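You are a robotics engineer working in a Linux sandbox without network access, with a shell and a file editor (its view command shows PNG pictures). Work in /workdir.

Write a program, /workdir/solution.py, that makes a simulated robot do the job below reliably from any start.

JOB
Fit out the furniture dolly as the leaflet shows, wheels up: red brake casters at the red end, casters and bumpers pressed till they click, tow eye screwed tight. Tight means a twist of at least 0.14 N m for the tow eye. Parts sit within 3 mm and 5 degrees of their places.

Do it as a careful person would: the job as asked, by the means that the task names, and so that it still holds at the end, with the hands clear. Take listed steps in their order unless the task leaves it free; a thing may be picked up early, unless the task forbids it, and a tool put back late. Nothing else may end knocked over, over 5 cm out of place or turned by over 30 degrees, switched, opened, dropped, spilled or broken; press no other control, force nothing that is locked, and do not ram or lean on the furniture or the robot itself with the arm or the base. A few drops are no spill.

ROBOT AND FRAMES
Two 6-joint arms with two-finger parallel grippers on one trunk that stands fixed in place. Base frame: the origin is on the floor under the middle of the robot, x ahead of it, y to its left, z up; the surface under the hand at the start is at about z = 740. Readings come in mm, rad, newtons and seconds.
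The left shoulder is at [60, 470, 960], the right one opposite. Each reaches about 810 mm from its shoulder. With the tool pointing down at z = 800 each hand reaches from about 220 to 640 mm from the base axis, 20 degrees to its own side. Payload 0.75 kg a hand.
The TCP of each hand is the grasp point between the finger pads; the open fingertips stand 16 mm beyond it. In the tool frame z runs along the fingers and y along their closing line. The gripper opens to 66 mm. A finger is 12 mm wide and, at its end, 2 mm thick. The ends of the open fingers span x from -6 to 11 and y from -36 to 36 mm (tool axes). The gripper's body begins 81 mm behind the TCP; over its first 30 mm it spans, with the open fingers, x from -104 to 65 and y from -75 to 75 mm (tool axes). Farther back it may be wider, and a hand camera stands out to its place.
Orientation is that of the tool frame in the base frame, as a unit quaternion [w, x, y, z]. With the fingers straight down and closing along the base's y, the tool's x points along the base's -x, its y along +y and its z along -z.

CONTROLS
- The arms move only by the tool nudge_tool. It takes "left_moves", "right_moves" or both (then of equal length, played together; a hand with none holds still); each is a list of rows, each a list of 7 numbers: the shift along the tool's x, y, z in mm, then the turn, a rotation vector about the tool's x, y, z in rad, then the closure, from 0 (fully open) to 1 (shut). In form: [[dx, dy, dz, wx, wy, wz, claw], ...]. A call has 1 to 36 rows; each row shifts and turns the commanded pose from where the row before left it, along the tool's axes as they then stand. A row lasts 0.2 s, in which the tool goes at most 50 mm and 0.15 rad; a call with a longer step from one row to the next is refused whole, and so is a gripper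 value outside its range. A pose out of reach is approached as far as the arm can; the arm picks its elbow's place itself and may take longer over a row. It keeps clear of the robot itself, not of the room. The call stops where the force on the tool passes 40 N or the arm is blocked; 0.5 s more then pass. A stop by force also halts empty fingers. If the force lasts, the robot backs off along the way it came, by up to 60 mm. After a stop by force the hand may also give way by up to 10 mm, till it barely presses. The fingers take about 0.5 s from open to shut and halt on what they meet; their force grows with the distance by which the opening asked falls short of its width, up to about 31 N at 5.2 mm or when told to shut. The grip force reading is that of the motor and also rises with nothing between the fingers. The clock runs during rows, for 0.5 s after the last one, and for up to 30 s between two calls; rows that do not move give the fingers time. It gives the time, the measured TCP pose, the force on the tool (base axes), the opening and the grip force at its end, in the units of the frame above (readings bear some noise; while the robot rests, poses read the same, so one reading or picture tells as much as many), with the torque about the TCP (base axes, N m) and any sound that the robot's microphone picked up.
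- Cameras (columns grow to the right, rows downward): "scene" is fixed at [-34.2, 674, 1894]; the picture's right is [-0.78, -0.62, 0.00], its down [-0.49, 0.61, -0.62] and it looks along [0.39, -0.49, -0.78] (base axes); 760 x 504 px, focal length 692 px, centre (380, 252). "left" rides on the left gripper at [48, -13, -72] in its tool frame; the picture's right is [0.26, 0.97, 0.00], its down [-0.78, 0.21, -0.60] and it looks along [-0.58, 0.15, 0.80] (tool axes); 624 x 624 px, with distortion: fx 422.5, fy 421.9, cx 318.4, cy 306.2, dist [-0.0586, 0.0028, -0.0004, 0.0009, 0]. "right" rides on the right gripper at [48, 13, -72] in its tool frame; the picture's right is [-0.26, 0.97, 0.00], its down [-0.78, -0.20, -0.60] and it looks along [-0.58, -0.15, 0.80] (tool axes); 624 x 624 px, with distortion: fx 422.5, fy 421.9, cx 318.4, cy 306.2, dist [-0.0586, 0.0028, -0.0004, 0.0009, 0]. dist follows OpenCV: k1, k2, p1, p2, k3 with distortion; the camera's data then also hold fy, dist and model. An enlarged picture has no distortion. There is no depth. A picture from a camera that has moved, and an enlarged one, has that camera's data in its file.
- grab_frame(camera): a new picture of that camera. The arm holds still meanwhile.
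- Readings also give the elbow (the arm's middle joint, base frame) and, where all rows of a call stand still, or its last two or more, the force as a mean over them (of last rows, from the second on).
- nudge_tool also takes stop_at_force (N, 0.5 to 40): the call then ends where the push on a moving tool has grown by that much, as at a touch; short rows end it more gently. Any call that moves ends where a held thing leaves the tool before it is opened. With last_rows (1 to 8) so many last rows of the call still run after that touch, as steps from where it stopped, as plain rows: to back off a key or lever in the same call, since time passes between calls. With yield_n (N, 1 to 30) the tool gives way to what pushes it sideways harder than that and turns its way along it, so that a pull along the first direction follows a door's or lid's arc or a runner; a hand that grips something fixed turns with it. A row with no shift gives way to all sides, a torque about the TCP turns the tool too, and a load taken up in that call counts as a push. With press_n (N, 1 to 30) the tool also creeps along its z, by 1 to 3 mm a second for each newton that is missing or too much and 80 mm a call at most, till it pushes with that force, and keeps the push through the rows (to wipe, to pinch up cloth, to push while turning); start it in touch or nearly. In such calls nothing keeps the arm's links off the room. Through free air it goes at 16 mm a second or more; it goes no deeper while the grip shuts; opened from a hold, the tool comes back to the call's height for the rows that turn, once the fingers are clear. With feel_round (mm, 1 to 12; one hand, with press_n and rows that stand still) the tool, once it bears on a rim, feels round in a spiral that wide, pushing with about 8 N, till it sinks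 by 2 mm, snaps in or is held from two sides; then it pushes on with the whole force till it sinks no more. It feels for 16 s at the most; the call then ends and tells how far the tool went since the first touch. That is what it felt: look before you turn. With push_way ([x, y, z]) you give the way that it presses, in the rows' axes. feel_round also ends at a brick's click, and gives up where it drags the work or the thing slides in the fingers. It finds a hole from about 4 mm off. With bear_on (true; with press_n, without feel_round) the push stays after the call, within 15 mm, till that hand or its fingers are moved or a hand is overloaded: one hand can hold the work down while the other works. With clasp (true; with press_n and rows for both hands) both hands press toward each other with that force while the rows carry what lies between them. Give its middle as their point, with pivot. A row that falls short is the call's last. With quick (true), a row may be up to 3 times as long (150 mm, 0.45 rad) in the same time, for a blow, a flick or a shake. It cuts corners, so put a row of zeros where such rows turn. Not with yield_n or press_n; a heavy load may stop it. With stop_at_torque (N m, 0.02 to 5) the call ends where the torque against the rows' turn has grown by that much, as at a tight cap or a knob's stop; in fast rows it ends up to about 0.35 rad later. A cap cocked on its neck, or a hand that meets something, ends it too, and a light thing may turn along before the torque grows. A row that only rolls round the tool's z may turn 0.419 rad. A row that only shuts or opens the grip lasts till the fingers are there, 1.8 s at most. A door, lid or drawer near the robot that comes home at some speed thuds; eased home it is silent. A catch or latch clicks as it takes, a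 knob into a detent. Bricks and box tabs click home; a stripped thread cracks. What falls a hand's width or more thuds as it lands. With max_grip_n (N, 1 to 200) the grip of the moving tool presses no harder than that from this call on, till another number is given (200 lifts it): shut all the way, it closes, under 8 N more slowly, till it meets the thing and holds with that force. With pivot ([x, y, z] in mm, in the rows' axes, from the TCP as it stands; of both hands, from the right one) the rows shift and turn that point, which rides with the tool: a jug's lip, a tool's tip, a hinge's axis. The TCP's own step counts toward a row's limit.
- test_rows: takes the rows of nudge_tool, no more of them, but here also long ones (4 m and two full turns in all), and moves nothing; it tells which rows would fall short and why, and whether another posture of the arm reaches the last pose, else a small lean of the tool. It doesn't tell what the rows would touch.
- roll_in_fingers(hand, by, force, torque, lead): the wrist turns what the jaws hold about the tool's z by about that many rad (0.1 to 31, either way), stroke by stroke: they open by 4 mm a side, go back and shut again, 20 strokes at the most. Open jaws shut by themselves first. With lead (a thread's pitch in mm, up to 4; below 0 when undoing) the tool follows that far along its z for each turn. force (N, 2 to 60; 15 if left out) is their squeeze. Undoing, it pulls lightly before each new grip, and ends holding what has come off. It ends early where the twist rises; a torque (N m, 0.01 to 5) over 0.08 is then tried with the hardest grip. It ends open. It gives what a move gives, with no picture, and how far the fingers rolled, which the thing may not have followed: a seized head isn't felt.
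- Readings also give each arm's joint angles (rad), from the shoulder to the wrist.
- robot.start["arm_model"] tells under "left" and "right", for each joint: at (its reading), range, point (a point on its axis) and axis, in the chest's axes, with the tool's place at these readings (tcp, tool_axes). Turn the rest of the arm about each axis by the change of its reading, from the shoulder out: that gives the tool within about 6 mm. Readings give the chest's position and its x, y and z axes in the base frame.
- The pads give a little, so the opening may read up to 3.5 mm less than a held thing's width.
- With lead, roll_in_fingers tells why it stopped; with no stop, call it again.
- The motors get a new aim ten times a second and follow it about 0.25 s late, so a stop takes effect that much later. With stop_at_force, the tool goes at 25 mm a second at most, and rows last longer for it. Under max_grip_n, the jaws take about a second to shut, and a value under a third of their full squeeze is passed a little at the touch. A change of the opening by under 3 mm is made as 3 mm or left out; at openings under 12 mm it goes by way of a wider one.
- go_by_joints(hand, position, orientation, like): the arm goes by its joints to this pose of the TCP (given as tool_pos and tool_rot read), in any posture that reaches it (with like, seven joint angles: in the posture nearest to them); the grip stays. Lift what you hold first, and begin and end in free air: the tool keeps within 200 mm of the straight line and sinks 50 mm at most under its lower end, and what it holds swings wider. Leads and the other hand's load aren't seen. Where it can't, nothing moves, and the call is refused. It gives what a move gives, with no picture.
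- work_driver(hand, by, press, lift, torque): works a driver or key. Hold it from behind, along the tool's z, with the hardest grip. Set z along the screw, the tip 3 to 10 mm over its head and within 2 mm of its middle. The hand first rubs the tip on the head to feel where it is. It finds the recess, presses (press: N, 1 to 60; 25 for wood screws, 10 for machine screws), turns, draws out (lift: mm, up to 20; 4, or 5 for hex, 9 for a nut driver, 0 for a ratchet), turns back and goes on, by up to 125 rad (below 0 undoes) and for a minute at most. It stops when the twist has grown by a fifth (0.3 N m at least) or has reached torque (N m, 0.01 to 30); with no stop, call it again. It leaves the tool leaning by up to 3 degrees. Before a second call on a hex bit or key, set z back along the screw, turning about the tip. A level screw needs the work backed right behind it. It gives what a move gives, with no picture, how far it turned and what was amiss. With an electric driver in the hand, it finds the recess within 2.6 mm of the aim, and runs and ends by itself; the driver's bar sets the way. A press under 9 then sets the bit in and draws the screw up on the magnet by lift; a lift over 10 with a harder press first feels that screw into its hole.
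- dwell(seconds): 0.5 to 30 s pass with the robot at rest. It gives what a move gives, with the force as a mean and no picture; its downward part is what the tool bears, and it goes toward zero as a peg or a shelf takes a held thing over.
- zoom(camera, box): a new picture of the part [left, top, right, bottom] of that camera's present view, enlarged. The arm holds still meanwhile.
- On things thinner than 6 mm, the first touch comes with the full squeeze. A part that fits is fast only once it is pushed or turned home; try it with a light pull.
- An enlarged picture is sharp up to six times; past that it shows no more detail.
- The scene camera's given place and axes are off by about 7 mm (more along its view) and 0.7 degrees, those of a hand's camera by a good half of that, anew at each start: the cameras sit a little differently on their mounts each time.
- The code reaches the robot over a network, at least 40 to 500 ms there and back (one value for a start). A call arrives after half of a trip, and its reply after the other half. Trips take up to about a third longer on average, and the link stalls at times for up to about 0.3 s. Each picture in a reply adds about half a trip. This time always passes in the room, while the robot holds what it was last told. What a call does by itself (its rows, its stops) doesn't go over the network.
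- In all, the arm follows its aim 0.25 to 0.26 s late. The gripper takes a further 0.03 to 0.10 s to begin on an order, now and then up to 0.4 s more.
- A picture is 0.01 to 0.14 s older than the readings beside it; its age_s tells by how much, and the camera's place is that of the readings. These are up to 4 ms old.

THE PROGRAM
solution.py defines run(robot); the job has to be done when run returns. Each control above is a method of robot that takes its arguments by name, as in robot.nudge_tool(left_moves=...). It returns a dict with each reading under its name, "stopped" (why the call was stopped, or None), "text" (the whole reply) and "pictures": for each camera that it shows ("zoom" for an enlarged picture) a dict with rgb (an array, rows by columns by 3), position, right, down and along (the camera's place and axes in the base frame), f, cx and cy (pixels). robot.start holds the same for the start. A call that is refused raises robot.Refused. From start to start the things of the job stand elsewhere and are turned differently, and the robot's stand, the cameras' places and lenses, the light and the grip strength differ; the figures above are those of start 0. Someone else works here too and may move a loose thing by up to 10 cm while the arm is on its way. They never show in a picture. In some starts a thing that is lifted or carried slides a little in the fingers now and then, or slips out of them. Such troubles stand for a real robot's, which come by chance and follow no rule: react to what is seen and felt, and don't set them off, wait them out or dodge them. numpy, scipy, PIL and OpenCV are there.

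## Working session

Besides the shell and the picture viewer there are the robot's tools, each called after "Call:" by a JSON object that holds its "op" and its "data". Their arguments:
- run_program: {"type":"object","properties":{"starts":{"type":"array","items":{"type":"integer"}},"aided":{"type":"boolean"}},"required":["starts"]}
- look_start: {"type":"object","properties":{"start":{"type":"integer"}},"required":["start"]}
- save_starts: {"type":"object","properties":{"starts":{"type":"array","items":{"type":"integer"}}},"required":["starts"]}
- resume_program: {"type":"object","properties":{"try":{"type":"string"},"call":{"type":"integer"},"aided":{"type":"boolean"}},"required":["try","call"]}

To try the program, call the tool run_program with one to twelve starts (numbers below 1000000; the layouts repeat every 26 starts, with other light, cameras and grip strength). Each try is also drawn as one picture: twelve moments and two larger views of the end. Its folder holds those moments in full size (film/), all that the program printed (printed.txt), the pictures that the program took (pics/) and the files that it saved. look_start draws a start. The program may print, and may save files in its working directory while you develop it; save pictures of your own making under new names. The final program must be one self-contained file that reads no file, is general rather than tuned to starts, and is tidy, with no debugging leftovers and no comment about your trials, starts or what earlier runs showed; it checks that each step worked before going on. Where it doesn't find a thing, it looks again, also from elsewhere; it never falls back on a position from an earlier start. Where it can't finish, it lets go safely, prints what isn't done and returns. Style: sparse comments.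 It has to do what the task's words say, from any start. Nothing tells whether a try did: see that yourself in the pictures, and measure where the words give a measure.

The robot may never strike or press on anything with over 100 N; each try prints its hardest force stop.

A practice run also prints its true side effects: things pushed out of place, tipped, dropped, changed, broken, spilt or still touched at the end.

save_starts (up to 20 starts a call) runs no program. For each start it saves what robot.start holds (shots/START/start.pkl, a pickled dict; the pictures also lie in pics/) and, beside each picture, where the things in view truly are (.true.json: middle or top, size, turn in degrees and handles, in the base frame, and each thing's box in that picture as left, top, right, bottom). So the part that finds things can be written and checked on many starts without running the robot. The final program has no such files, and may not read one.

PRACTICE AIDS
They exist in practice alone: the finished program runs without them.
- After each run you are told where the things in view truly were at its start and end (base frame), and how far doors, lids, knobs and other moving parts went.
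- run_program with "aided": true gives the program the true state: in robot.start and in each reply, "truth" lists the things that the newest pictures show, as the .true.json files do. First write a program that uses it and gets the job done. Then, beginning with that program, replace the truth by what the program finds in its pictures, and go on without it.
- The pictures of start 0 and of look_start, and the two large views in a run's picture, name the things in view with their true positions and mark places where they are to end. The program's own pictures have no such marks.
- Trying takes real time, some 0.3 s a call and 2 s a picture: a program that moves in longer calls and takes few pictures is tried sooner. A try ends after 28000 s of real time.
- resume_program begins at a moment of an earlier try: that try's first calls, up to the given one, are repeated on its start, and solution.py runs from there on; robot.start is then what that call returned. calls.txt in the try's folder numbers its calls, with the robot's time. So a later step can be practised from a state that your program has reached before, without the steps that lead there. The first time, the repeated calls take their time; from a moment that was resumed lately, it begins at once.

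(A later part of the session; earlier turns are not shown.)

```bash
cd /workdir; cat src/f_search.py src/g_world.py
```

```text
# ---------------------------------------------------------------- finding things in a picture

def resting(kind, down):
    """The pose in which a thing rests on a level with this direction of its own pointing down."""
    R = swing(unit(down), -EZ) if unit(down)[2] < 0.999 else turn(EX * math.pi)
    corners = np.concatenate([solid.corners for solid in SHAPES[kind]]) @ R.T
    return Pose(-EZ * corners[:, 2].min(), R)


class Looks:
    """How a kind of thing is sought: the colour and size of its telling patch, and the ways it may rest."""

    def __init__(self, kind, paint, patch, size, period, step, downs):
        self.paint, self.patch, self.size = PAINT_INDEX[paint], vec(*patch), size
        self.stances = [resting(kind, down) for down in downs]
        self.period, self.step = period * DEG, step * DEG
        self.corners = np.concatenate([solid.corners for solid in SHAPES[kind]])

    def yaws(self, stance):
        period = self.period if abs(stance.R[2, 2]) > 0.99 else 2 * math.pi
        return np.arange(0, period - 1e-6, self.step)


CASTERS = ("brake caster", "plain caster")
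CASTER_DOWNS = [-EZ, (0, 1, 0.045), (0, -1, 0.045)]
LOOKS = {"frame": Looks("frame", "wood", (0, 0, RAIL_TOP), 260, 360, 6, [-EZ]),
         "bushing block": Looks("bushing block", "block", (0, 0, BLOCK_TOP), 110, 360, 10, [-EZ]),
         "caster block": Looks("caster block", "block", (0, 0, BLOCK_TOP), 110, 180, 10, [-EZ]),
         "tray": Looks("tray", "tray", (0, 0, 28), 100, 180, 15, [-EZ]),
         "brake caster": Looks("brake caster", "red", AXLE, 36, 360, 20, CASTER_DOWNS),
         "plain caster": Looks("plain caster", "hub", AXLE, 30, 360, 15, CASTER_DOWNS),
         "bumper": Looks("bumper", "black", (0, 0, 13), 40, 180, 15, [-EZ, EZ, EX, EY]),
         "bushing": Looks("bushing", "white", (0, 0, 5), 22, 20, 20, [-EZ, (1, 0, -0.2), EZ]),
         "eye": Looks("eye", "steel", (0, 0, 15), 30, 180, 15, [(0, 1, 0.17)])}
TONE_SPREAD = np.array([{"table": (0.2, 0.03, 0.03), "red": (0.25, 0.17, 0.05), "yellow": (0.15, 0.07, 0.13),
                         "hole": (0.45, 0.1, 0.12), "bore": (0.55, 0.04, 0.04), "void": (0.5, 0.07, 0.05),
                         "steel": (0.6, 0.08, 0.07), "brass": (0.3, 0.1, 0.1), "hub": (0.25, 0.04, 0.035),
                         "grey": (0.17, 0.022, 0.022), "tray": (0.3, 0.025, 0.025)}.get(name, (0.19, 0.04, 0.04)) for name in PAINT])


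def tones(rgb):
    light = rgb.mean(-1, keepdims=True) + 10
    return np.concatenate([np.log(light / 150), -np.diff(rgb, axis=-1) / light], -1)


def pixel_grid(low, high, step):
    return np.stack(np.meshgrid(np.arange(low[0], high[0], step), np.arange(low[1], high[1], step)), -1)


def gleam(picture, pose, play):
    """Shift the eye by up to `play` mm to where the picture shows its lights and darks best; gives the match and the pose."""
    def detail(image):
        return np.clip(cv2.GaussianBlur(image, (0, 0), 0.7) - cv2.GaussianBlur(image, (0, 0), 3), -0.25, 0.25).astype(np.float32)

    centre = pose @ LOOKS["eye"].patch
    scale = picture.f[0] / max(norm(centre - picture.pose.p), 60)
    outline, step = picture.project(pose @ LOOKS["eye"].corners), max(scale, 0.8)
    low, high, reach = outline.min(0) - 3 * step, outline.max(0) + 4 * step, math.ceil(play * scale / step)
    wide = pixel_grid(low - reach * step, high + reach * step, step)
    rays = unit(picture.rays(wide[reach:-reach, reach:-reach])) @ picture.pose.R.T
    depth, _, normal = cast([(SHAPES["eye"], pose)], picture.pose.p, rays.reshape(-1, 3))
    body = np.isfinite(depth).reshape(rays.shape[:2])
    model = body * np.interp(rebound(rays, normal.reshape(rays.shape)), (-0.2, 0.8), (-0.4, 0.4))
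    seen = detail(np.log(picture.colours(wide, 0.7 if step < 2 else 1.2)[..., 2] + 30)) * picture.shows(wide)
    near = ndimage.binary_dilation(body, iterations=2).astype(np.float32)
    match = cv2.matchTemplate(seen, detail(model) * near, cv2.TM_CCORR)
    match /= np.sqrt(np.abs(cv2.matchTemplate(seen * seen + 4e-4, near, cv2.TM_CCORR)) * np.sum(detail(model) ** 2 * near) + 1e-6)
    shift = (np.array(np.unravel_index(match.argmax(), match.shape)[::-1]) - reach) * step
    return match.max(), pose.moved(picture.on_level(picture.project(centre) + shift, centre[2]) - centre)


def find_eye(picture, guesses, play, others, cov=None):
    """The best fit of the eye near any of the guessed poses, by its gleam and its edges."""
    match, pose = max((gleam(picture, guess, play) for guess in guesses), key=lambda find: find[0])
    fit = refine(picture, SHAPES["eye"], pose, spread((1.2, 1.2, 1), 2, 5) if cov is None else cov, others, reaches=(5, 4, 3, 2.5))
    return Fit(fit.pose, fit.information, match + fit.score / 3, fit.count / max(fit.score, 0.1))


class Evidence:
    """A picture set against the things already known; what they leave unexplained speaks for a new one."""
    STEP = 2

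    def __init__(self, picture, known, even=True):
        self.picture, self.known = picture, known
        self.pixels = pixel_grid((0, 0), picture.size, self.STEP)
        rays = unit(picture.rays(self.pixels)) @ picture.pose.R.T
        depth, paint, normal = (a.reshape(rays.shape[:2] + a.shape[1:]) for a in cast(known, picture.pose.p, rays.reshape(-1, 3)))
        self.usable = picture.shows(self.pixels, 1) & (rays[..., 2] < -0.1)
        self.bare = np.isinf(depth) & self.usable
        self.depth = ndimage.maximum_filter(depth, 3)
        rgb, ground = picture.colours(self.pixels), picture.on_level(self.pixels, TABLE)
        plain = self.bare & (np.ptp(rgb, axis=2) < 0.15 * rgb.mean(2)) & (rgb.mean(2) > 70)
        plain &= (np.abs(ground[..., 0] - 480) < 170) & (np.abs(ground[..., 1]) < 400)
        self.light = np.median(rgb[plain], 0) / 140 if plain.sum() > 500 else np.ones(3)
        self.tones = tones(rgb / self.light)
        if even:
            table = self.bare & (np.abs(self.tones[..., 1:]).max(2) < 0.07) & (np.abs(self.tones[..., 0] + 0.15) < 0.45)
            weight, level = (ndimage.gaussian_filter(a.astype(np.float32), 18) for a in (table, table * self.tones[..., 0]))
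            self.tones[..., 0] -= level / (weight + 0.05)
        self.unexplained = np.minimum(self.misfit(paint, normal), 5.5)
        for shift in ((2, 0), (-2, 0), (0, 2), (0, -2)):
            near = self.misfit(np.roll(paint, shift, (0, 1)), np.roll(normal, shift, (0, 1)))
            self.unexplained = np.minimum(self.unexplained, near + 1)

    def misfit(self, paint, normal, at=np.s_[:]):
        """Negative log likelihood of the picture's tones for a paint; shade is likelier than glare."""
        width = TONE_SPREAD[paint]
        miss = (self.tones[at] - tones(np.minimum(shaded(paint, normal), 250 / self.light))) / width
        miss[..., 0] *= np.where((miss[..., 0] > 0) & (paint == PAINT_INDEX["table"]), 1.7, 1)
        return np.sum(miss * miss, -1) / 2 + np.where(paint == PAINT_INDEX["steel"], 2.0, 0.5 * (paint != PAINT_INDEX["table"]))

    def gain(self, paint, normal, at=np.s_[:]):
        return np.clip((self.unexplained[at] - np.minimum(self.misfit(paint, normal, at), 6.2)) / 3, -1, 1) * self.usable[at]

    def explain(self, kind, pose):
        self.usable &= ~outline_mask(self.picture, [(SHAPES[kind], pose)], 1)[::self.STEP, ::self.STEP]

    def seeds(self, looks, inside, count):
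        """Pixels where a patch of the telling colour is, within the area asked for."""
        points = self.picture.on_level(self.pixels, TABLE + 25)
        allowed = inside(points) & self.usable
        if not allowed.any():
            return []
        scale = self.picture.f[0] / np.median(np.linalg.norm(points[allowed] - self.picture.pose.p, axis=1))
        size = max(3, int(looks.size * scale / self.STEP))
        patch = ndimage.gaussian_filter(np.maximum(self.gain(looks.paint, EZ), 0), size / 3.5) * allowed
        familiar, usable = (ndimage.uniform_filter(a.astype(np.float32), size + int(110 * scale / self.STEP))
                            for a in ((self.unexplained < 4) & self.usable, self.usable))
        patch *= np.clip(familiar / (usable + 0.01) * 3 - 0.5, 0, 1) if looks.size < 200 else 1
        peaks = np.flatnonzero((patch == ndimage.maximum_filter(patch, size)) & (patch > 0.12))
        return self.pixels.reshape(-1, 2)[peaks[np.argsort(-patch.flat[peaks])][:count]]

    def match(self, kind, pose, play):
        """Shift a thing by up to `play` mm to where its colours explain the most; gives the merit and the pose."""
        picture, looks = self.picture, LOOKS[kind]
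        outline = picture.project(pose @ looks.corners)
        low, high = outline.min(0), outline.max(0)
        step = max(math.sqrt(np.prod(high - low)) / (36 if kind == "frame" else 20), 1)
        pixels = pixel_grid(low - 2 * step, high + 2.5 * step, step)
        depth, paint, normal = cast([(SHAPES[kind], pose)], picture.pose.p, unit(picture.rays(pixels.reshape(-1, 2))) @ picture.pose.R.T)
        body = np.isfinite(depth).reshape(pixels.shape[:2])
        rim = (ndimage.binary_dilation(body, iterations=2) & ~body).ravel()
        body, pixels = body.ravel(), pixels.reshape(-1, 2)
        anchor = pose @ looks.patch
        scale = picture.f[0] / norm(anchor - picture.pose.p)
        if body.sum() < 20:
            return -1.0, pose

        def cells(chosen, shifts):
            at = np.rint((pixels[chosen] + shifts[:, None]) / self.STEP).astype(int)
            return np.clip(at[..., 1], 0, self.bare.shape[0] - 1), np.clip(at[..., 0], 0, self.bare.shape[1] - 1)

        shift = np.zeros(2)
        for reach in (play * scale, play * scale / 3.5):
            shifts = shift + pixel_grid((-3, -3), (4, 4), 1).reshape(-1, 2) * reach / 3
            at = cells(body, shifts)
            merit = (self.gain(paint[body], normal[body], at) * (self.depth[at] > depth[body] - 8)).sum(1)
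            merit -= np.maximum(self.gain(looks.paint, EZ, cells(rim, shifts)), 0).sum(1)
            shift = shifts[merit.argmax()]
        area = (step / scale) ** 2
        return merit.max() * area, pose.moved(picture.on_level(picture.project(anchor) + shift, anchor[2]) - anchor)

    def trace(self, kind, pose, play):
        """The same by a thing's edges, for those as grey as the table."""
        picture, anchor = self.picture, pose @ LOOKS[kind].patch
        sight = anchor - picture.pose.p
        for score, R in slide(picture, SHAPES[kind], pose, play * picture.f[0] / norm(sight), self.known, points=70):
            return score, pose.moved(picture.on_level(picture.project(picture.pose.p + R @ sight), anchor[2]) - anchor)
        return -1.0, pose

    def best_of(self, kind, guesses, play):
        """The pose among the guesses that both colours and edges bear out best."""
        if kind == "eye":
            fits = [find_eye(self.picture, guesses, play, self.known)]
        else:
            place = self.trace if kind == "plain caster" else self.match
            ranked, fits = sorted((place(kind, guess, play) for guess in guesses), key=lambda match: -match[0]), []
            for k, (merit, pose) in enumerate(ranked):
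                alike = sum(np.allclose(pose.R[2], other.R[2], atol=0.1) for _, other in ranked[:k])
                if merit > max(0.75 * ranked[0][0], 0) and alike < 2 + (k < 3):
                    fits.append(refine(self.picture, SHAPES[kind], pose, spread((8, 8, 1.5), 1, 10), self.known))
        for fit in fits:
            fit.merit = self.match(kind, fit.pose, 1.5)[0]
            fit.rank = math.sqrt(max(fit.merit, 0)) * fit.score ** 2
        return max(fits, key=lambda fit: fit.rank, default=Fit(guesses[0]))

    def search(self, kind, inside, count, holes=(), level=lambda point: TABLE):
        """Fits of a kind of thing: upright in the given holes, and resting wherever its colour shows."""
        picture, looks = self.picture, LOOKS[kind]
        fits = [self.best_of(kind, [Pose(hole, turn(EZ * yaw)) for yaw in looks.yaws(Pose())], 5)
                for hole in holes if picture.shows(picture.project(hole), 12)]
        for seed in self.seeds(looks, inside, count):
            for support in {TABLE, float(level(picture.on_level(seed, TABLE + RAIL_TOP + 12)))}:
                guesses = []
                for stance in looks.stances[kind in CASTERS and support > TABLE:]:
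                    spot = picture.on_level(seed, support + (stance @ looks.patch)[2])
                    guesses += [Pose(spot, turn(EZ * yaw) @ stance.R) @ Pose(-looks.patch) for yaw in looks.yaws(stance)]
                fit = self.best_of(kind, guesses, 0.25 * looks.size + 15)
                fits += [fit] * bool(abs(level(fit.pose.p) - support) < 20)
        return [fit for fit in fits if fit.rank > 0 and inside(fit.pose.p)]


# ---------------------------------------------------------------- what stands on the table

FIXTURES = ("bushing block", "caster block", "tray")
PARTS = ("brake caster", "plain caster", "bumper", "bushing", "eye")
WANTED = {"bushing block": 1, "caster block": 1, "tray": 1, "brake caster": 2, "plain caster": 2, "bumper": 2, "bushing": 4, "eye": 1}
FULL_MERIT = {"frame": 12000, "bushing block": 3000, "caster block": 2000, "tray": 6000, "brake caster": 700,
              "plain caster": 500, "bumper": 1500, "bushing": 300, "eye": 150}
FULL_SCORE = {"frame": 0.7, "caster block": 0.7, "tray": 0.7, "brake caster": 0.85, "plain caster": 0.85, "eye": 0.85}
CELL, MAP_LOW, MAP_HIGH = 3.0, vec(90, -720), vec(870, 690)
MAP = np.stack(np.meshgrid(*[np.arange(a, b, CELL) for a, b in zip(MAP_LOW, MAP_HIGH)], indexing="ij"), -1)
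MAP_POINTS = np.dstack([MAP, np.full(MAP.shape[:2], TABLE)])


def spun(pose, step=20, period=360):
    return [pose.turned(turn(EZ * angle * DEG)) for angle in range(0, period, step)]


def cells_of(points):
    at = np.clip(np.rint((points[..., :2] - MAP_LOW) / CELL).astype(int), 0, np.subtract(MAP.shape[:2], 1))
    return at[..., 0], at[..., 1]


def heights_of(scene):
    heights = np.full(MAP.shape[:2], TABLE, np.float32)
    tops = [pose @ solid.corners for solids, pose in scene for solid in solids]
    for corners in sorted(tops, key=lambda corners: corners[:, 2].max()):
        outline = cv2.convexHull(np.stack(cells_of(corners)[::-1], 1).astype(np.int32))
        cv2.fillConvexPoly(heights, outline, float(max(corners[:, 2].max(), TABLE)))
    return heights


def widened(heights, radius):
    size = 2 * round(radius / CELL) + 1
    return cv2.dilate(heights, cv2.getStructuringElement(cv2.MORPH_ELLIPSE, (size, size)))


def room_from(blocked):
    return ndimage.distance_transform_edt(~blocked) * CELL


def quality(kind, fit):
    return fit.score / FULL_SCORE.get(kind, 1) * min(fit.merit / FULL_MERIT[kind], 1)


class Thing:
    """A block or a part. One that sits on the frame keeps its pose in the frame's axes."""

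    def __init__(self, kind, pose):
        self.kind, self.fitted, self.failed = kind, False, []
        self.place(pose)

    def place(self, pose, body=None):
        self.local, self.body = pose, body

    @property
    def pose(self):
        return self.body.frame @ self.local if self.body else self.local

    @property
    def middle(self):
        corners = LOOKS[self.kind].corners
        return self.pose @ ((corners.min(0) + corners.max(0)) / 2)


class World:
    def __init__(self, body):
        self.body, self.things, self.first_yaw = body, [], body.frame.yaw
        self.front, self.left, self.refuted = 240.0, 520.0, []
        self.clear = np.zeros(MAP.shape[:2], bool)
        self.beyond, self.leeway = np.zeros(MAP.shape[:2]), np.inf

    def of(self, *kinds):
        return [thing for thing in self.things if thing.kind in kinds]

    def loose(self, *kinds):
        return [thing for thing in self.of(*kinds) if not thing.fitted]

    def missing(self, kinds=PARTS):
        return [kind for kind in kinds if len(self.of(kind)) < WANTED[kind]]

    def scene(self, without=None, near=None):
        things = [thing for thing in self.things if thing is not without
                  and (near is None or norm((thing.middle - near)[:2]) < 190)]
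        return [(SHAPES["frame"], self.body.frame)] + [(SHAPES[thing.kind], thing.pose) for thing in things]

    def inside(self, points):
        right = min([thing.pose.p[1] - 230 for thing in self.of("caster block")], default=-560)
        x, y = points[..., 0], points[..., 1]
        return (x > self.front - 15) & (x < 790) & (y > right) & (y < self.left + 15) & (self.beyond[cells_of(points)] < self.leeway)

    def holes(self, kind, without=None):
        """The free holes in which this kind of part can stand."""
        holes = []
        if kind in (*CASTERS, "eye"):
            holes += [block.pose @ hole for block in self.of("caster block") for hole in CASTER_HOLES]
        if kind == "bushing":
            holes += [self.body.frame @ socket for socket in SOCKETS]
            holes += [block.pose @ hole for block in self.of("bushing block") for hole in BUSHING_HOLES]
        if kind == "eye":
            holes += [self.body.frame @ INSERT] + [block.pose @ EYE_HOLE for block in self.of("bushing block")]
        taken = [thing.pose.p for thing in self.things if thing is not without and thing.kind not in FIXTURES]
        return [hole for hole in holes if all(norm(hole - point) > 20 for point in taken)]

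    def in_hole(self, thing, pose):
        return tilt_of(pose.R) < 20 * DEG and any(norm(pose.p - hole) < 7 for hole in self.holes(thing.kind, thing))

    def block_under(self, point):
        for block in self.of(*FIXTURES[:2]):
            if np.all(np.abs(block.pose.inv() @ point - EZ * BLOCK_TOP) < (50, 68, 6)):
                return block

    def settle(self, thing, pose):
        """Note where a loose thing is. On the frame it goes along with it, and a block takes along what stands in it."""
        for part in self.loose(*PARTS) if thing.kind in FIXTURES else ():
            if self.block_under(part.pose.p) is thing:
                part.place(pose @ thing.pose.inv() @ part.pose)
        local = self.body.frame.inv() @ pose
        carried = abs(local.p[0]) < 165 and abs(local.p[1]) < 112 and (local @ LOOKS[thing.kind].corners)[:, 2].min() > 6
        thing.place(*((local, self.body) if carried else (pose,)))

    def level(self):
        """A function for the height of what a part could rest on at a point."""
        heights = heights_of(self.scene()[:1] + [(SHAPES[block.kind], block.pose) for block in self.of(*FIXTURES)])
        return lambda point: heights[cells_of(point)]

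    def candidates(self, pictures, kinds):
        """Fits of the missing things of these kinds, each with the evidence that it came from."""
        found, level = [], self.level()
        for picture in pictures if self.missing(kinds) else ():
            evidence = Evidence(picture, self.scene(), even="tray" not in kinds)
            for kind in self.missing(kinds):
                count, holes = WANTED[kind] - len(self.of(kind)) + 3, self.holes(kind)
                fits = evidence.search(kind, self.inside, count, holes, level if kind in PARTS else lambda point: TABLE)
                for fit in fits:
                    if norm(fit.pose.p - picture.pose.p) > 400 and any(kind == k and norm(fit.pose.p - p) < 20 for k, p in self.refuted):
                        continue
                    upright = tilt_of(fit.pose.R) < 20 * DEG
                    odds = 1.0 if upright != (kind in CASTERS) else 0.6 if kind == "eye" else 0.85
                    odds = 1.15 if upright and any(norm(fit.pose.p - hole) < 7 for hole in holes) else odds
                    found.append((odds, kind, fit, evidence))
        return found

    def take_in(self, found, bar):
        """Accept candidates, the surest first; what one explains no longer counts for another."""
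        while found:
            found.sort(key=lambda find: find[0] * quality(find[1], find[2]))
            odds, kind, fit, evidence = found[-1]
            if odds * quality(kind, fit) < bar:
                break
            found.pop()
            thing, rivals = Thing(kind, fit.pose), self.of(*FIXTURES if kind in FIXTURES else PARTS)
            if self.missing([kind]) and all(norm(thing.middle - other.middle) > (70 if kind in FIXTURES else 20) for other in rivals):
                self.settle(thing, fit.pose)
                self.things.append(thing)
                for seen in {find[3] for find in found}:
                    seen.explain(kind, fit.pose)
                for _, other, rival, seen in found:
                    if norm(rival.pose.p - fit.pose.p) < 150:
                        rival.merit = min(rival.merit, seen.match(other, rival.pose, 1.5)[0])

    def map_table(self, pictures):
        """Find the table's front and left edges, where it is seen to be bare, and where the job's area ends."""
        taken = heights_of(self.scene()) > TABLE
        xs, ys = MAP[taken].T
        fronts, lefts, unshaded, clear = [], [], room_from(taken) > 20, np.zeros_like(taken)
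        for picture in pictures:
            evidence = Evidence(picture, self.scene())
            pixels = picture.project(MAP_POINTS)
            seen = picture.shows(pixels) & ((picture.pose.inv() @ MAP_POINTS)[..., 2] > 50)
            seen &= sample(evidence.bare.astype(np.float32), pixels / evidence.STEP) > 0.99
            clear |= seen & (sample(evidence.unexplained.astype(np.float32), pixels / evidence.STEP) < 2.5)
            tone = np.where((seen & unshaded)[..., None], tones(picture.colours(pixels)) * (1, 2.5, 2.5), np.nan)
            rows, columns = MAP[:, 0, 0], MAP[0, :, 1]
            fronts += first_edge(tone[rows < xs.min() + 15][::-1][:, np.abs(columns) < 420], rows[rows < xs.min() + 15][::-1])
            lefts += first_edge(tone[(rows > xs.min()) & (rows < 760)][:, columns > ys.max() - 15].swapaxes(0, 1),
                                columns[columns > ys.max() - 15])
            picture.blurs.clear()
        self.front = sorted(fronts)[len(fronts) // 2] if fronts else xs.min() - 10
        self.left = sorted(lefts)[(len(lefts) - 1) // 2] if lefts else ys.max() + 10
        # Behind and to the right of the job's things stand the leaflet and other work.
        outline = np.concatenate([MAP[taken], [(MAP_LOW[0], ys.min() - 30), (MAP_LOW[0], MAP_HIGH[1]), (xs.max() - 30, MAP_HIGH[1])]])
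        area = np.zeros(MAP.shape[:2], np.uint8)
        cv2.fillConvexPoly(area, cv2.convexHull(np.stack(cells_of(outline)[::-1], 1).astype(np.int32)), 1)
        self.beyond = room_from(area > 0)
        self.clear = (ndimage.binary_closing(clear, iterations=2) | ndimage.binary_dilation(taken, iterations=5))
        self.clear &= (MAP[..., 0] > self.front) & (MAP[..., 1] < self.left) & (self.beyond < 10)

    def backdrop(self):
        return (TABLE + np.clip(2.2 * (self.beyond - 18), 0, 190)).astype(np.float32)

    def heights(self, without=None):
        return np.maximum(heights_of(self.scene(without)), self.backdrop())

    def on_table(self, thing, stances=None, avoid=False, count=16, arms=None):
        """Poses of a part at bare places on the table, spread out, those that the arms reach best first."""
        if stances is None:
            stances = [LOOKS[thing.kind].stances[(1 if thing.pose.R[2, 1] < 0 else 2) if thing.kind in CASTERS else 0]]
        turned = []
        for stance in stances:
            corners = stance @ LOOKS[thing.kind].corners
            turned += [spin @ stance.moved(-(corners.min(0) + corners.max(0)) / 2 * (1, 1, 0)) for spin in spun(Pose(), 30)]
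        outlines = np.array([pose @ part_points(thing.kind) for pose in turned])
        room = room_from(~self.clear | (heights_of(self.scene(thing)) > TABLE) | avoid)
        points = MAP_POINTS[::3, ::3][room[::3, ::3] > 30]
        far = np.max([np.linalg.norm(points - arm.shoulder, axis=1) for arm in arms or self.body.arms.values()], 0)
        spots, poses = [], []
        for point in points[np.argsort(np.maximum(far, 480) - 2 * np.minimum(room[cells_of(points)], 65))]:
            if len(spots) < count and all(norm(point - spot) > 30 + 4 * len(spots) for spot in spots):
                fitting = np.flatnonzero(room[cells_of(outlines + point)].min(1) > 16)
                spots += [point] * bool(len(fitting))
                poses += [turned[k].moved(point) for k in fitting]
        return poses

    def rests(self, thing, goal):
        """Poses in which a part may be set down on its way."""
        holes = [hole for hole in self.holes(thing.kind, thing) if min(norm(hole - goal), norm(hole - self.body.frame @ INSERT)) > 20]
        poses = [pose for hole in holes for pose in spun(Pose(hole), 30)]
        if thing.kind in CASTERS:
            others = [other.pose @ AXLE for other in self.loose(*CASTERS) if other is not thing]
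            poses = [pose for pose in poses if all(norm(pose @ AXLE - axle) > 60 for axle in others)]
        if thing.kind in (*CASTERS, "eye"):
            return poses + (self.on_table(thing, count=10) if tilt_of(thing.pose.R) > 60 * DEG else [])
        poses += self.on_table(thing)
        if thing.kind == "bumper" and tilt_of(thing.pose.R) > 120 * DEG:
            poses += self.on_table(thing, LOOKS["bumper"].stances[3:], count=5)
        return poses


def first_edge(tone, places):
    """The first place at which the tone changes along the whole of a line, as a list of one or none."""
    change = tone[3:] - tone[:-3]
    strength = [norm(np.median(line[np.isfinite(line[:, 0])], 0)) if np.isfinite(line[:, 0]).sum() > 0.4 * len(line) else -1 for line in change]
    for k in range(2, len(strength) - 1):
        if strength[k] > 0.05 and strength[k] >= strength[k + 1] and 0 <= strength[k - 2] < strength[k]:
            return [(places[k] + places[k + 3]) / 2]
    return []
```

```bash
cd /workdir; cat src/h_plan.py
```

```text
# ---------------------------------------------------------------- ways to hold a part and to bring it to its place

PINCH = vec(3, 0, 11)                      # where the fingertips hold a part, in the tool's axes
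GAPE = 24.0                                # how much wider than a part the fingers open for it
RELAY, HANDOVER, TOO_HARD = 3.0, 4.0, 40.0
OTHER = {"left": "right", "right": "left"}
SIDE = {"left": 1, "right": -1}


def stacked(poses):
    return np.array([pose.R for pose in poses]), np.array([pose.p for pose in poses])


def composed(outer, inner):
    """Every pose of one stack applied to every pose of another."""
    (Ra, pa), (Rb, pb) = outer, inner
    return Ra[:, None] @ Rb, pa[:, None] + pb @ np.swapaxes(Ra, 1, 2)


def sprinkled(solids, spacing):
    ends = np.concatenate([solid.ends for solid in solids])
    points = np.concatenate([np.linspace(a, b, 2 + int(norm(b - a) / spacing)) for a, b in ends])
    return points[np.unique(np.round(points / (0.4 * spacing)), axis=0, return_index=True)[1]]


@functools.lru_cache(None)
def part_points(kind):
    return sprinkled(SHAPES[kind], 20)


@functools.lru_cache(None)
def hand_points(opening):
    return sprinkled(finger_shapes(opening), 16), sprinkled(carriage_shapes(opening) + PALM, 32)


class Grip:
    """The tool's pose in the axes of the part that it holds."""

    def __init__(self, tool, width, cost=0.0, mounts=0, swivels=False, gape=None):
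        """`mounts` is the greatest lean of the hand, in degrees, at which this grip may fit the part."""
        self.tool, self.width, self.cost, self.mounts, self.swivels = tool, width, cost, mounts, swivels
        self.gape = gape or min(round(width + GAPE), OPENING)
        lean = math.atan2(-tool.R[2, 0], -tool.R[2, 2]) / DEG
        # The camera sees a part's tip best when it is on the lower side of a leaning hand.
        self.mount_cost = max(15 - lean, 0) / 35 + (max(abs(lean) - 30, 0) / 14) ** 2 if -tool.R[2, 2] > math.cos(mounts * DEG) else np.inf

    def slid(self, tool):
        return Grip(tool, self.width, self.cost, self.mounts, self.swivels, self.gape)

    def narrowed(self):
        return Grip(self.tool, self.width, self.cost + 1.5, self.mounts, self.swivels, round(self.width + 11))


def pinches(centre, closing, approach, angles, width, cost=0.0, pinch=PINCH, **uses):
    grips = []
    for angle, y in itertools.product(angles, (closing, -closing)):
        z = turn(closing * angle * DEG) @ approach
        R = np.stack([np.cross(y, z), y, z], 1)
        grips.append(Grip(Pose(centre - R @ pinch, R), width, cost, **uses))
    return grips


def both_ways(*angles):
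    return sorted({sign * angle for angle in angles for sign in (1, -1)})


ROUND = [turn(EZ * angle * DEG) @ EX for angle in range(0, 180, 20)]
CASTER_GRIPS = (pinches(vec(2, 0, 24), EY, -EZ, both_ways(0, 15, 28, 38, 46, 54), 25.3, mounts=62)
                + pinches(AXLE, EY, -EZ, (0, 20, 35, 50, 65), 25.3, 0.5)
                + pinches(vec(0, 0, -11), EX, EZ, both_ways(45, 60, 75), 9.0, 0.5)
                + pinches(vec(0, 0, -15), EX, EZ, both_ways(90), 9.0, 0.8)
                + [grip for angle in (-30, 0, 30) for grip in pinches(AXLE, turn(EY * angle * DEG) @ EX, turn(EY * angle * DEG) @ EZ,
                                                                      both_ways(55, 90, 110, 130), 49.0, 1.0, swivels=True)])
GRIPS = {"plain caster": CASTER_GRIPS, "brake caster": CASTER_GRIPS,
         "bushing": [grip for way in ROUND for grip in pinches(vec(0, 0, 6), way, -EZ, both_ways(0, 18, 30, 42, 52), 26.5, mounts=62)
                     + pinches(vec(0, 0, 5), way, -EZ, both_ways(90, 135), 26.5, 1.0)],
         "bumper": (pinches(vec(0, 0, 15), EX, -EZ, both_ways(0, 15, 28, 38, 46, 54), 33.0, mounts=62)
                    + pinches(vec(0, 0, 13), EX, -EZ, both_ways(135), 33.0, 1.0)
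                    + pinches(vec(0, 0, 13), EZ, EX, both_ways(0, 45, 135) + [180], 25.0, 1.0)),
         "eye": (pinches(vec(0, 0, 8), EY, -EZ, [0], 6.3, pinch=vec(0, 0, 13.5), mounts=10)
                 + pinches(vec(0, 0, RING), EX, -EZ, both_ways(0, 25, 42, 54, 66, 80, 100), 33.2, 1.0))}


class Relief:
    """The heights of all that a hand must keep clear of."""

    def __init__(self, heights):
        self.heights = heights
        # For the fingers, then for the hand's body: heights widened by a margin, and the cost of dipping into them.
        self.levels = [[(heights - 3, np.inf), (widened(heights, 3) - 3, 2.0), (widened(heights, 9) - 3, 0.5)],
                       [(widened(heights, 6) + 3, np.inf), (widened(heights, 9) + 9, 2.0), (widened(heights, 18) + 16, 0.5)]]

    def crowding(self, R, p, groups):
        cost = np.zeros(len(p))
        for points, levels in zip(groups, self.levels):
            at = (R.reshape(-1, 3) @ points.T).reshape(len(p), 3, -1).swapaxes(1, 2) + p[:, None]
            cells = cells_of(at)
            cost += np.max([np.where((at[..., 2] < heights[cells]).any(1), price, 0) for heights, price in levels], 0)
        return cost

    def cost(self, arm, poses, grips, lift=35):
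        """How awkward each grip is at each pose of a part, and a little above it."""
        R, p = composed(stacked(poses), stacked([grip.tool for grip in grips]))
        cost = np.maximum(arm.strain(R, p), arm.strain(R, p + lift * EZ) - 0.5) + [grip.cost for grip in grips]
        cost[np.outer([abs(pose.R[2, 1]) < 0.95 for pose in poses], [grip.swivels for grip in grips])] = np.inf
        gapes = np.array([grip.gape for grip in grips])
        for gape in set(gapes):
            tried = np.isfinite(cost) & (gapes == gape)
            if tried.any():
                cost[tried] += self.crowding(R[tried], p[tried], hand_points(gape))
        return cost


def clashes(grips, others):
    """The cost of two hands holding one part at once, for each pair of grips, as they come and go."""
    def reaching(held, coming):
        clouds = [grip.tool @ np.concatenate([np.concatenate(hand_points(opening)) - back * EZ for opening, back in
                                              ((round(grip.width), 0), (grip.gape, 0), (grip.gape, 25))]) for grip in coming]
        starts, cloud = np.cumsum([0] + [len(points) for points in clouds[:-1]]), np.concatenate(clouds)
        room = []
        for grip in held:
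            points = grip.tool.inv() @ cloud
            gaps = [solid.distance(points) * (1 if k < 2 else 0.45) for k, solid in enumerate(hand_shapes(grip.width))]
            room.append(np.minimum.reduceat(np.min(gaps, 0), starts))
        return np.array(room)

    room = np.minimum(reaching(grips, others), reaching(others, grips).T)
    return np.where(room > 5, np.maximum(11 - room, 0) / 3, np.inf)


@functools.lru_cache(None)
def caster_clashes(grips):
    """A caster held by its wheel swings, so it is neither given nor taken that way."""
    firm = [[k for k, grip in enumerate(some) if not grip.swivels] for some in (grips, CASTER_GRIPS)]
    cost = np.full((len(grips), len(CASTER_GRIPS)), np.inf)
    if firm[0]:
        cost[np.ix_(*firm)] = clashes([grips[k] for k in firm[0]], [CASTER_GRIPS[k] for k in firm[1]])
    return cost


MEETING_TURNS = Rotation.random(900, random_state=1).as_matrix()


class Route:
    """The cheapest way of a part to any of some poses: at once, set down to be taken anew, or from hand to hand."""

    def __init__(self, world, thing, goals, mounting=True, holding=None):
        self.world, self.thing, self.goals, self.arms = world, thing, goals, world.body.arms
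        self.relief = Relief(world.heights(thing))
        self.grips = GRIPS[thing.kind] + [holding] * bool(holding)
        extra = np.array([grip.mount_cost if mounting else 0 for grip in self.grips])
        self.direct = {hand: self.relief.cost(arm, goals, self.grips) + extra for hand, arm in self.arms.items()}
        self.to_go = {hand: self.direct[hand].min(0) for hand in HANDS}
        self.rests, self.meetings = [], []

    def widen(self, cost):
        """Take in the ways by a resting place or the other hand, unless the direct one is cheap enough."""
        if cost < RELAY or self.rests or self.meetings:
            return self
        self.rests = self.world.rests(self.thing, self.goals[0].p)
        if self.rests:
            self.resting = {hand: self.relief.cost(arm, self.rests, self.grips) for hand, arm in self.arms.items()}
        if self.thing.kind in CASTERS:
            self.meetings = [Pose((self.world.front + 95, 0, TABLE + 150), R) for R in MEETING_TURNS]
            pointing = composed(stacked(self.meetings), stacked([grip.tool for grip in self.grips]))[0][..., 1, 2]
            self.meeting = {hand: self.relief.cost(arm, self.meetings, self.grips) + 8 * np.maximum(SIDE[hand] * pointing + 0.2, 0)
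                            for hand, arm in self.arms.items()}
            self.clash = caster_clashes(tuple(CASTER_GRIPS))
            if len(self.grips) > len(CASTER_GRIPS):
                self.clash = np.pad(np.vstack([self.clash, caster_clashes((self.grips[-1],))]), ((0, 0), (0, 1)), constant_values=np.inf)
        for _ in range(3):
            self.to_go = {hand: np.min([cost.min(0) for cost in self.ways(hand).values()], 0) for hand in HANDS}
        return self

    def ways(self, hand):
        """For each kind of next step, the whole cost by the part's next pose and the grip held now."""
        ways, usual = {"goal": self.direct[hand]}, slice(len(GRIPS[self.thing.kind]))
        if self.rests:
            onward = np.min([(self.resting[taker] + self.to_go[taker])[:, usual].min(1) for taker in HANDS], 0)
            ways["rest"] = self.resting[hand] + onward[:, None] + RELAY
        if self.meetings:
            onward = self.meeting[OTHER[hand]] + self.to_go[OTHER[hand]]
            ways["hand over"] = self.meeting[hand] + HANDOVER + np.stack(
                [(onward[:, np.isfinite(row)] + row[np.isfinite(row)]).min(1, initial=np.inf) for row in self.clash], 1)
        return ways

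    def first(self):
        """The cost from where the part lies, with the hand and grip to take it by."""
        return self.widen(self.taking()[0]).taking()

    def taking(self):
        grips = self.grips + [grip.narrowed() for grip in self.grips]
        costs = np.array([self.relief.cost(self.arms[hand], [self.thing.pose], grips)[0] + np.tile(self.to_go[hand], 2) for hand in HANDS])
        for hand, tool in self.thing.failed:
            costs[HANDS.index(hand)] += [2.5 * (norm(rotvec(tool.T @ self.thing.pose.R @ grip.tool.R)) < 0.3) for grip in grips]
        hand, grip = np.unravel_index(costs.argmin(), costs.shape)
        return costs.min(), HANDS[hand], grips[grip]

    def next(self, hand):
        """The cost from the grip held now, the step to take, the part's pose at it and the other hand's grip."""
        self.widen(self.direct[hand][:, -1].min())
        step, costs = min(((step, costs[:, -1]) for step, costs in self.ways(hand).items()), key=lambda way: way[1].min())
        k, taken = costs.argmin(), None
        if step == "hand over":
            taken = self.grips[(self.meeting[OTHER[hand]][k] + self.to_go[OTHER[hand]] + self.clash[-1]).argmin()]
        return costs[k], step, {"goal": self.goals, "rest": self.rests, "hand over": self.meetings}[step][k], taken


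# ---------------------------------------------------------------- the places on the frame, and moving the frame into reach

class Seat:
    def __init__(self, kind, point, name):
        self.kind, self.point, self.name, self.thing = kind, point, name, None
        self.poses = spun(Pose(point), 180 if kind == "bumper" else 20)

    def goals(self, frame):
        return [frame @ pose for pose in self.poses]


class Hole:
    """A pose for a part in the frame or a block, which goes along with what is learnt of them."""

    def __init__(self, world, pose):
        self.body, self.block = world.body, world.block_under(pose.p)
        self.local = self.carrier.inv() @ pose

    @property
    def carrier(self):
        return flat(*self.block.pose.p[:2], self.block.pose.yaw, self.block.pose.p[2]) if self.block else self.body.frame

    @property
    def pose(self):
        return self.carrier @ self.local


def leaflet_steps():
    """The seats to fill, step by step."""
    ends = {-1: "plain", 1: "red"}
    return [[Seat("bumper", vec(PIN_X * end, 0, BAR_TOP), f"the bumper at the {ends[end]} end") for end in ends],
            [Seat("eye", INSERT, "the tow eye")],
            [Seat("bushing", socket, f"a bushing at the {ends[np.sign(socket[0])]} end") for socket in SOCKETS],
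            *[[Seat(kind, socket + FLANGE * EZ, f"a {kind} at the {ends[end]} end") for socket in SOCKETS if socket[0] * end > 0]
              for end, kind in ((-1, "plain caster"), (1, "brake caster"))]]


def reach_cost(arm, seat, frames):
    """How hard it is for an arm to fill a seat at each pose of the frame, with nothing in the way."""
    grips = [grip for grip in GRIPS[seat.kind] if np.isfinite(grip.mount_cost)]
    if seat.kind == "bumper":
        R, p = composed(frames, stacked([Pose(seat.point) @ grip.tool for grip in grips]))
        return (arm.strain(R, p + 20 * EZ) + [grip.mount_cost for grip in grips]).min(1)
    radii = np.arange(200.0, 900.0, 10)
    grips = [grip for grip in grips if abs(grip.tool.R[0, 1]) > 0.99] if seat.kind == "bushing" else grips
    poses = [flat(*(arm.shoulder[:2] + (r, 0)), yaw, TABLE + seat.point[2] + 20) for r in radii for yaw in np.arange(4) * math.pi / 2]
    cost = arm.strain(*composed(stacked(poses), stacked([grip.tool for grip in grips]))) + [grip.mount_cost for grip in grips]
    places = frames[1] + frames[0] @ seat.point
    table = np.minimum(cost.reshape(len(radii), -1).min(1), TOO_HARD)
    return np.interp(np.linalg.norm((places - arm.shoulder)[:, :2], axis=1), radii, table)


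RAIL_GRIPS = [grip for x in range(-105, 106, 35) for y in (-82.5, 82.5)
              for grip in pinches(vec(x, y, RAIL_TOP - 8), EY, -EZ, both_ways(0, 16, 32, 44), 54.0, 0.5 * (abs(x) > 80))]
FOOTPRINT = vec(170, 110)


def frame_stack(places):
    return turns(EZ, places[..., 2]), np.concatenate([places[..., :2], np.full(places.shape[:-1] + (1,), TABLE)], -1)


def room_beside(places, points):
    """How far points lie outside the frame at each of its places (x, y, yaw)."""
    R, p = frame_stack(places)
    local = (points - p[..., None, :2]) @ R[..., :2, :2]
    return (np.abs(local) - FOOTPRINT).max(-1).min(-1)


def borne(world, frames, point):
    """Whether the table is right under this point of the frame."""
    return (frames[1] + frames[0] @ point)[..., 0] > world.front + 12


class Shift:
    """A slide of the frame along a path, the parts that lie in its way and the hands' grips on its rails."""

    def __init__(self, path, in_the_way):
        self.path, self.in_the_way, self.grips = [flat(*place) for place in path], in_the_way, {}

    def swept(self):
        return widened(heights_of([([box(*zip(-FOOTPRINT, FOOTPRINT), (0, 1), "wood")], pose) for pose in self.path]), 12) > TABLE

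    def find_grips(self, world):
        scene = [(SHAPES[thing.kind], thing.pose) for thing in world.things if not thing.body and thing not in self.in_the_way]
        around = Relief(np.maximum(heights_of(scene), world.backdrop()))
        carried = Relief(heights_of(world.scene()[:1] + [(SHAPES[thing.kind], thing.pose) for thing in world.things if thing.body]))
        carried.levels[0] = [(heights - 20 * (heights < TABLE + RAIL_TOP), price) for heights, price in carried.levels[0]]
        costs = {hand: np.maximum(around.cost(arm, self.path[::3], RAIL_GRIPS).max(0), carried.cost(arm, self.path[:1], RAIL_GRIPS)[0])
                 for hand, arm in world.body.arms.items()}
        options = {hand: [k for k in np.argsort(costs[hand])[:30] if costs[hand][k] < 6] for hand in HANDS}
        if not all(options.values()):
            return np.inf
        left, right = ([RAIL_GRIPS[k] for k in options[hand]] for hand in HANDS)
        apart = np.array([[(self.path[0].R @ (a.tool @ PINCH - b.tool @ PINCH)) for b in right] for a in left])
        total = costs["left"][options["left"], None] + costs["right"][options["right"]] + clashes(left, right) * 3
        total += np.where(apart[..., 1] > 100, np.maximum(200 - np.linalg.norm(apart, axis=2), 0) / 40, np.inf)
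        a, b = np.unravel_index(total.argmin(), total.shape)
        self.grips = {"left": left[a], "right": right[b]}
        return total.min()


def shifts_for(world, seat, later):
    """Slides of the frame that bring a seat into reach, and the later ones too if may be; the best first."""
    here, arms = world.body.state[Body.SLOTS["frame"]], world.body.arms
    moves = np.array(list(itertools.product(np.arange(-225, 81, 15), np.arange(-180, 181, 15), np.arange(-42, 43, 7) * DEG)))
    places = here + moves
    frames = frame_stack(places)
    margin = 35 * np.abs(np.sin(places[:, 2]))
    steady = np.all([borne(world, (frames[0], frames[1] - margin[:, None] * EX), vec(x, 0, 0)) for x in (-100, 100)], 0)
    keep = steady & borne(world, frames, seat.point) & (places[:, 0] < max(here[0] + 1, 480))
    moves, places = moves[keep], places[keep]
    frames = frame_stack(places)

    def need(seat):
        parts = [thing.pose.p for thing in world.loose(seat.kind)]
        price, reach = (TOO_HARD, 640) if seat.kind == "eye" else (RELAY, 740)
        detour = {hand: price * all(norm(point - arm.shoulder) > reach for point in parts) for hand, arm in arms.items()}
        cost = np.min([reach_cost(arm, seat, frames) + detour[hand] for hand, arm in arms.items()], 0)
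        return np.where(borne(world, frames, seat.point), cost, np.inf)

    cost = 1.5 * need(seat) + sum(np.minimum(need(other), 9) * (0.7 if other.kind in ("bumper", "eye") else 0.35) for other in later)
    cost += np.linalg.norm(moves * (1, 1, 200), axis=1) / 120 + 4 * (np.abs(wrap(places[:, 2] - world.first_yaw)) > 28.5 * DEG)
    keep = np.argsort(cost)[:2500]
    keep = keep[cost[keep] < 2 * TOO_HARD]
    # The frame goes straight, or first toward the robot and then sideways and round.
    share = np.linspace(0, 1, 7)[:, None]
    legs = np.array([np.tile(share, 3), np.clip(np.hstack([2 * share, 2 * share - 1, 2 * share - 1]), 0, 1)])
    paths = (here + moves[keep, None, None] * legs).reshape(-1, len(share), 3)
    cost = (cost[keep, None] + (0, 0.3)).ravel()
    blocking = {}
    for thing in world.things:
        if not thing.body and norm(thing.pose.p[:2] - here[:2]) < 520:
            points = (thing.pose @ part_points(thing.kind))[:, :2]
            points = points if thing.kind in FIXTURES else points[ConvexHull(points).vertices]
            room = room_beside(paths, points)
            blocking[thing] = room.min(1) < min(10, room[0, 0] - 1)
            cost += np.where(blocking[thing], RELAY if thing.kind in ("bushing", "bumper") else np.inf, 0)
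    offered = []
    for k in np.argsort(cost):
        if np.isfinite(cost[k]) and all(norm((paths[k, -1] - place) * (1, 1, 200)) > 32 for place in offered):
            offered.append(paths[k, -1])
            yield Shift(paths[k], [thing for thing in blocking if blocking[thing][k]])
```

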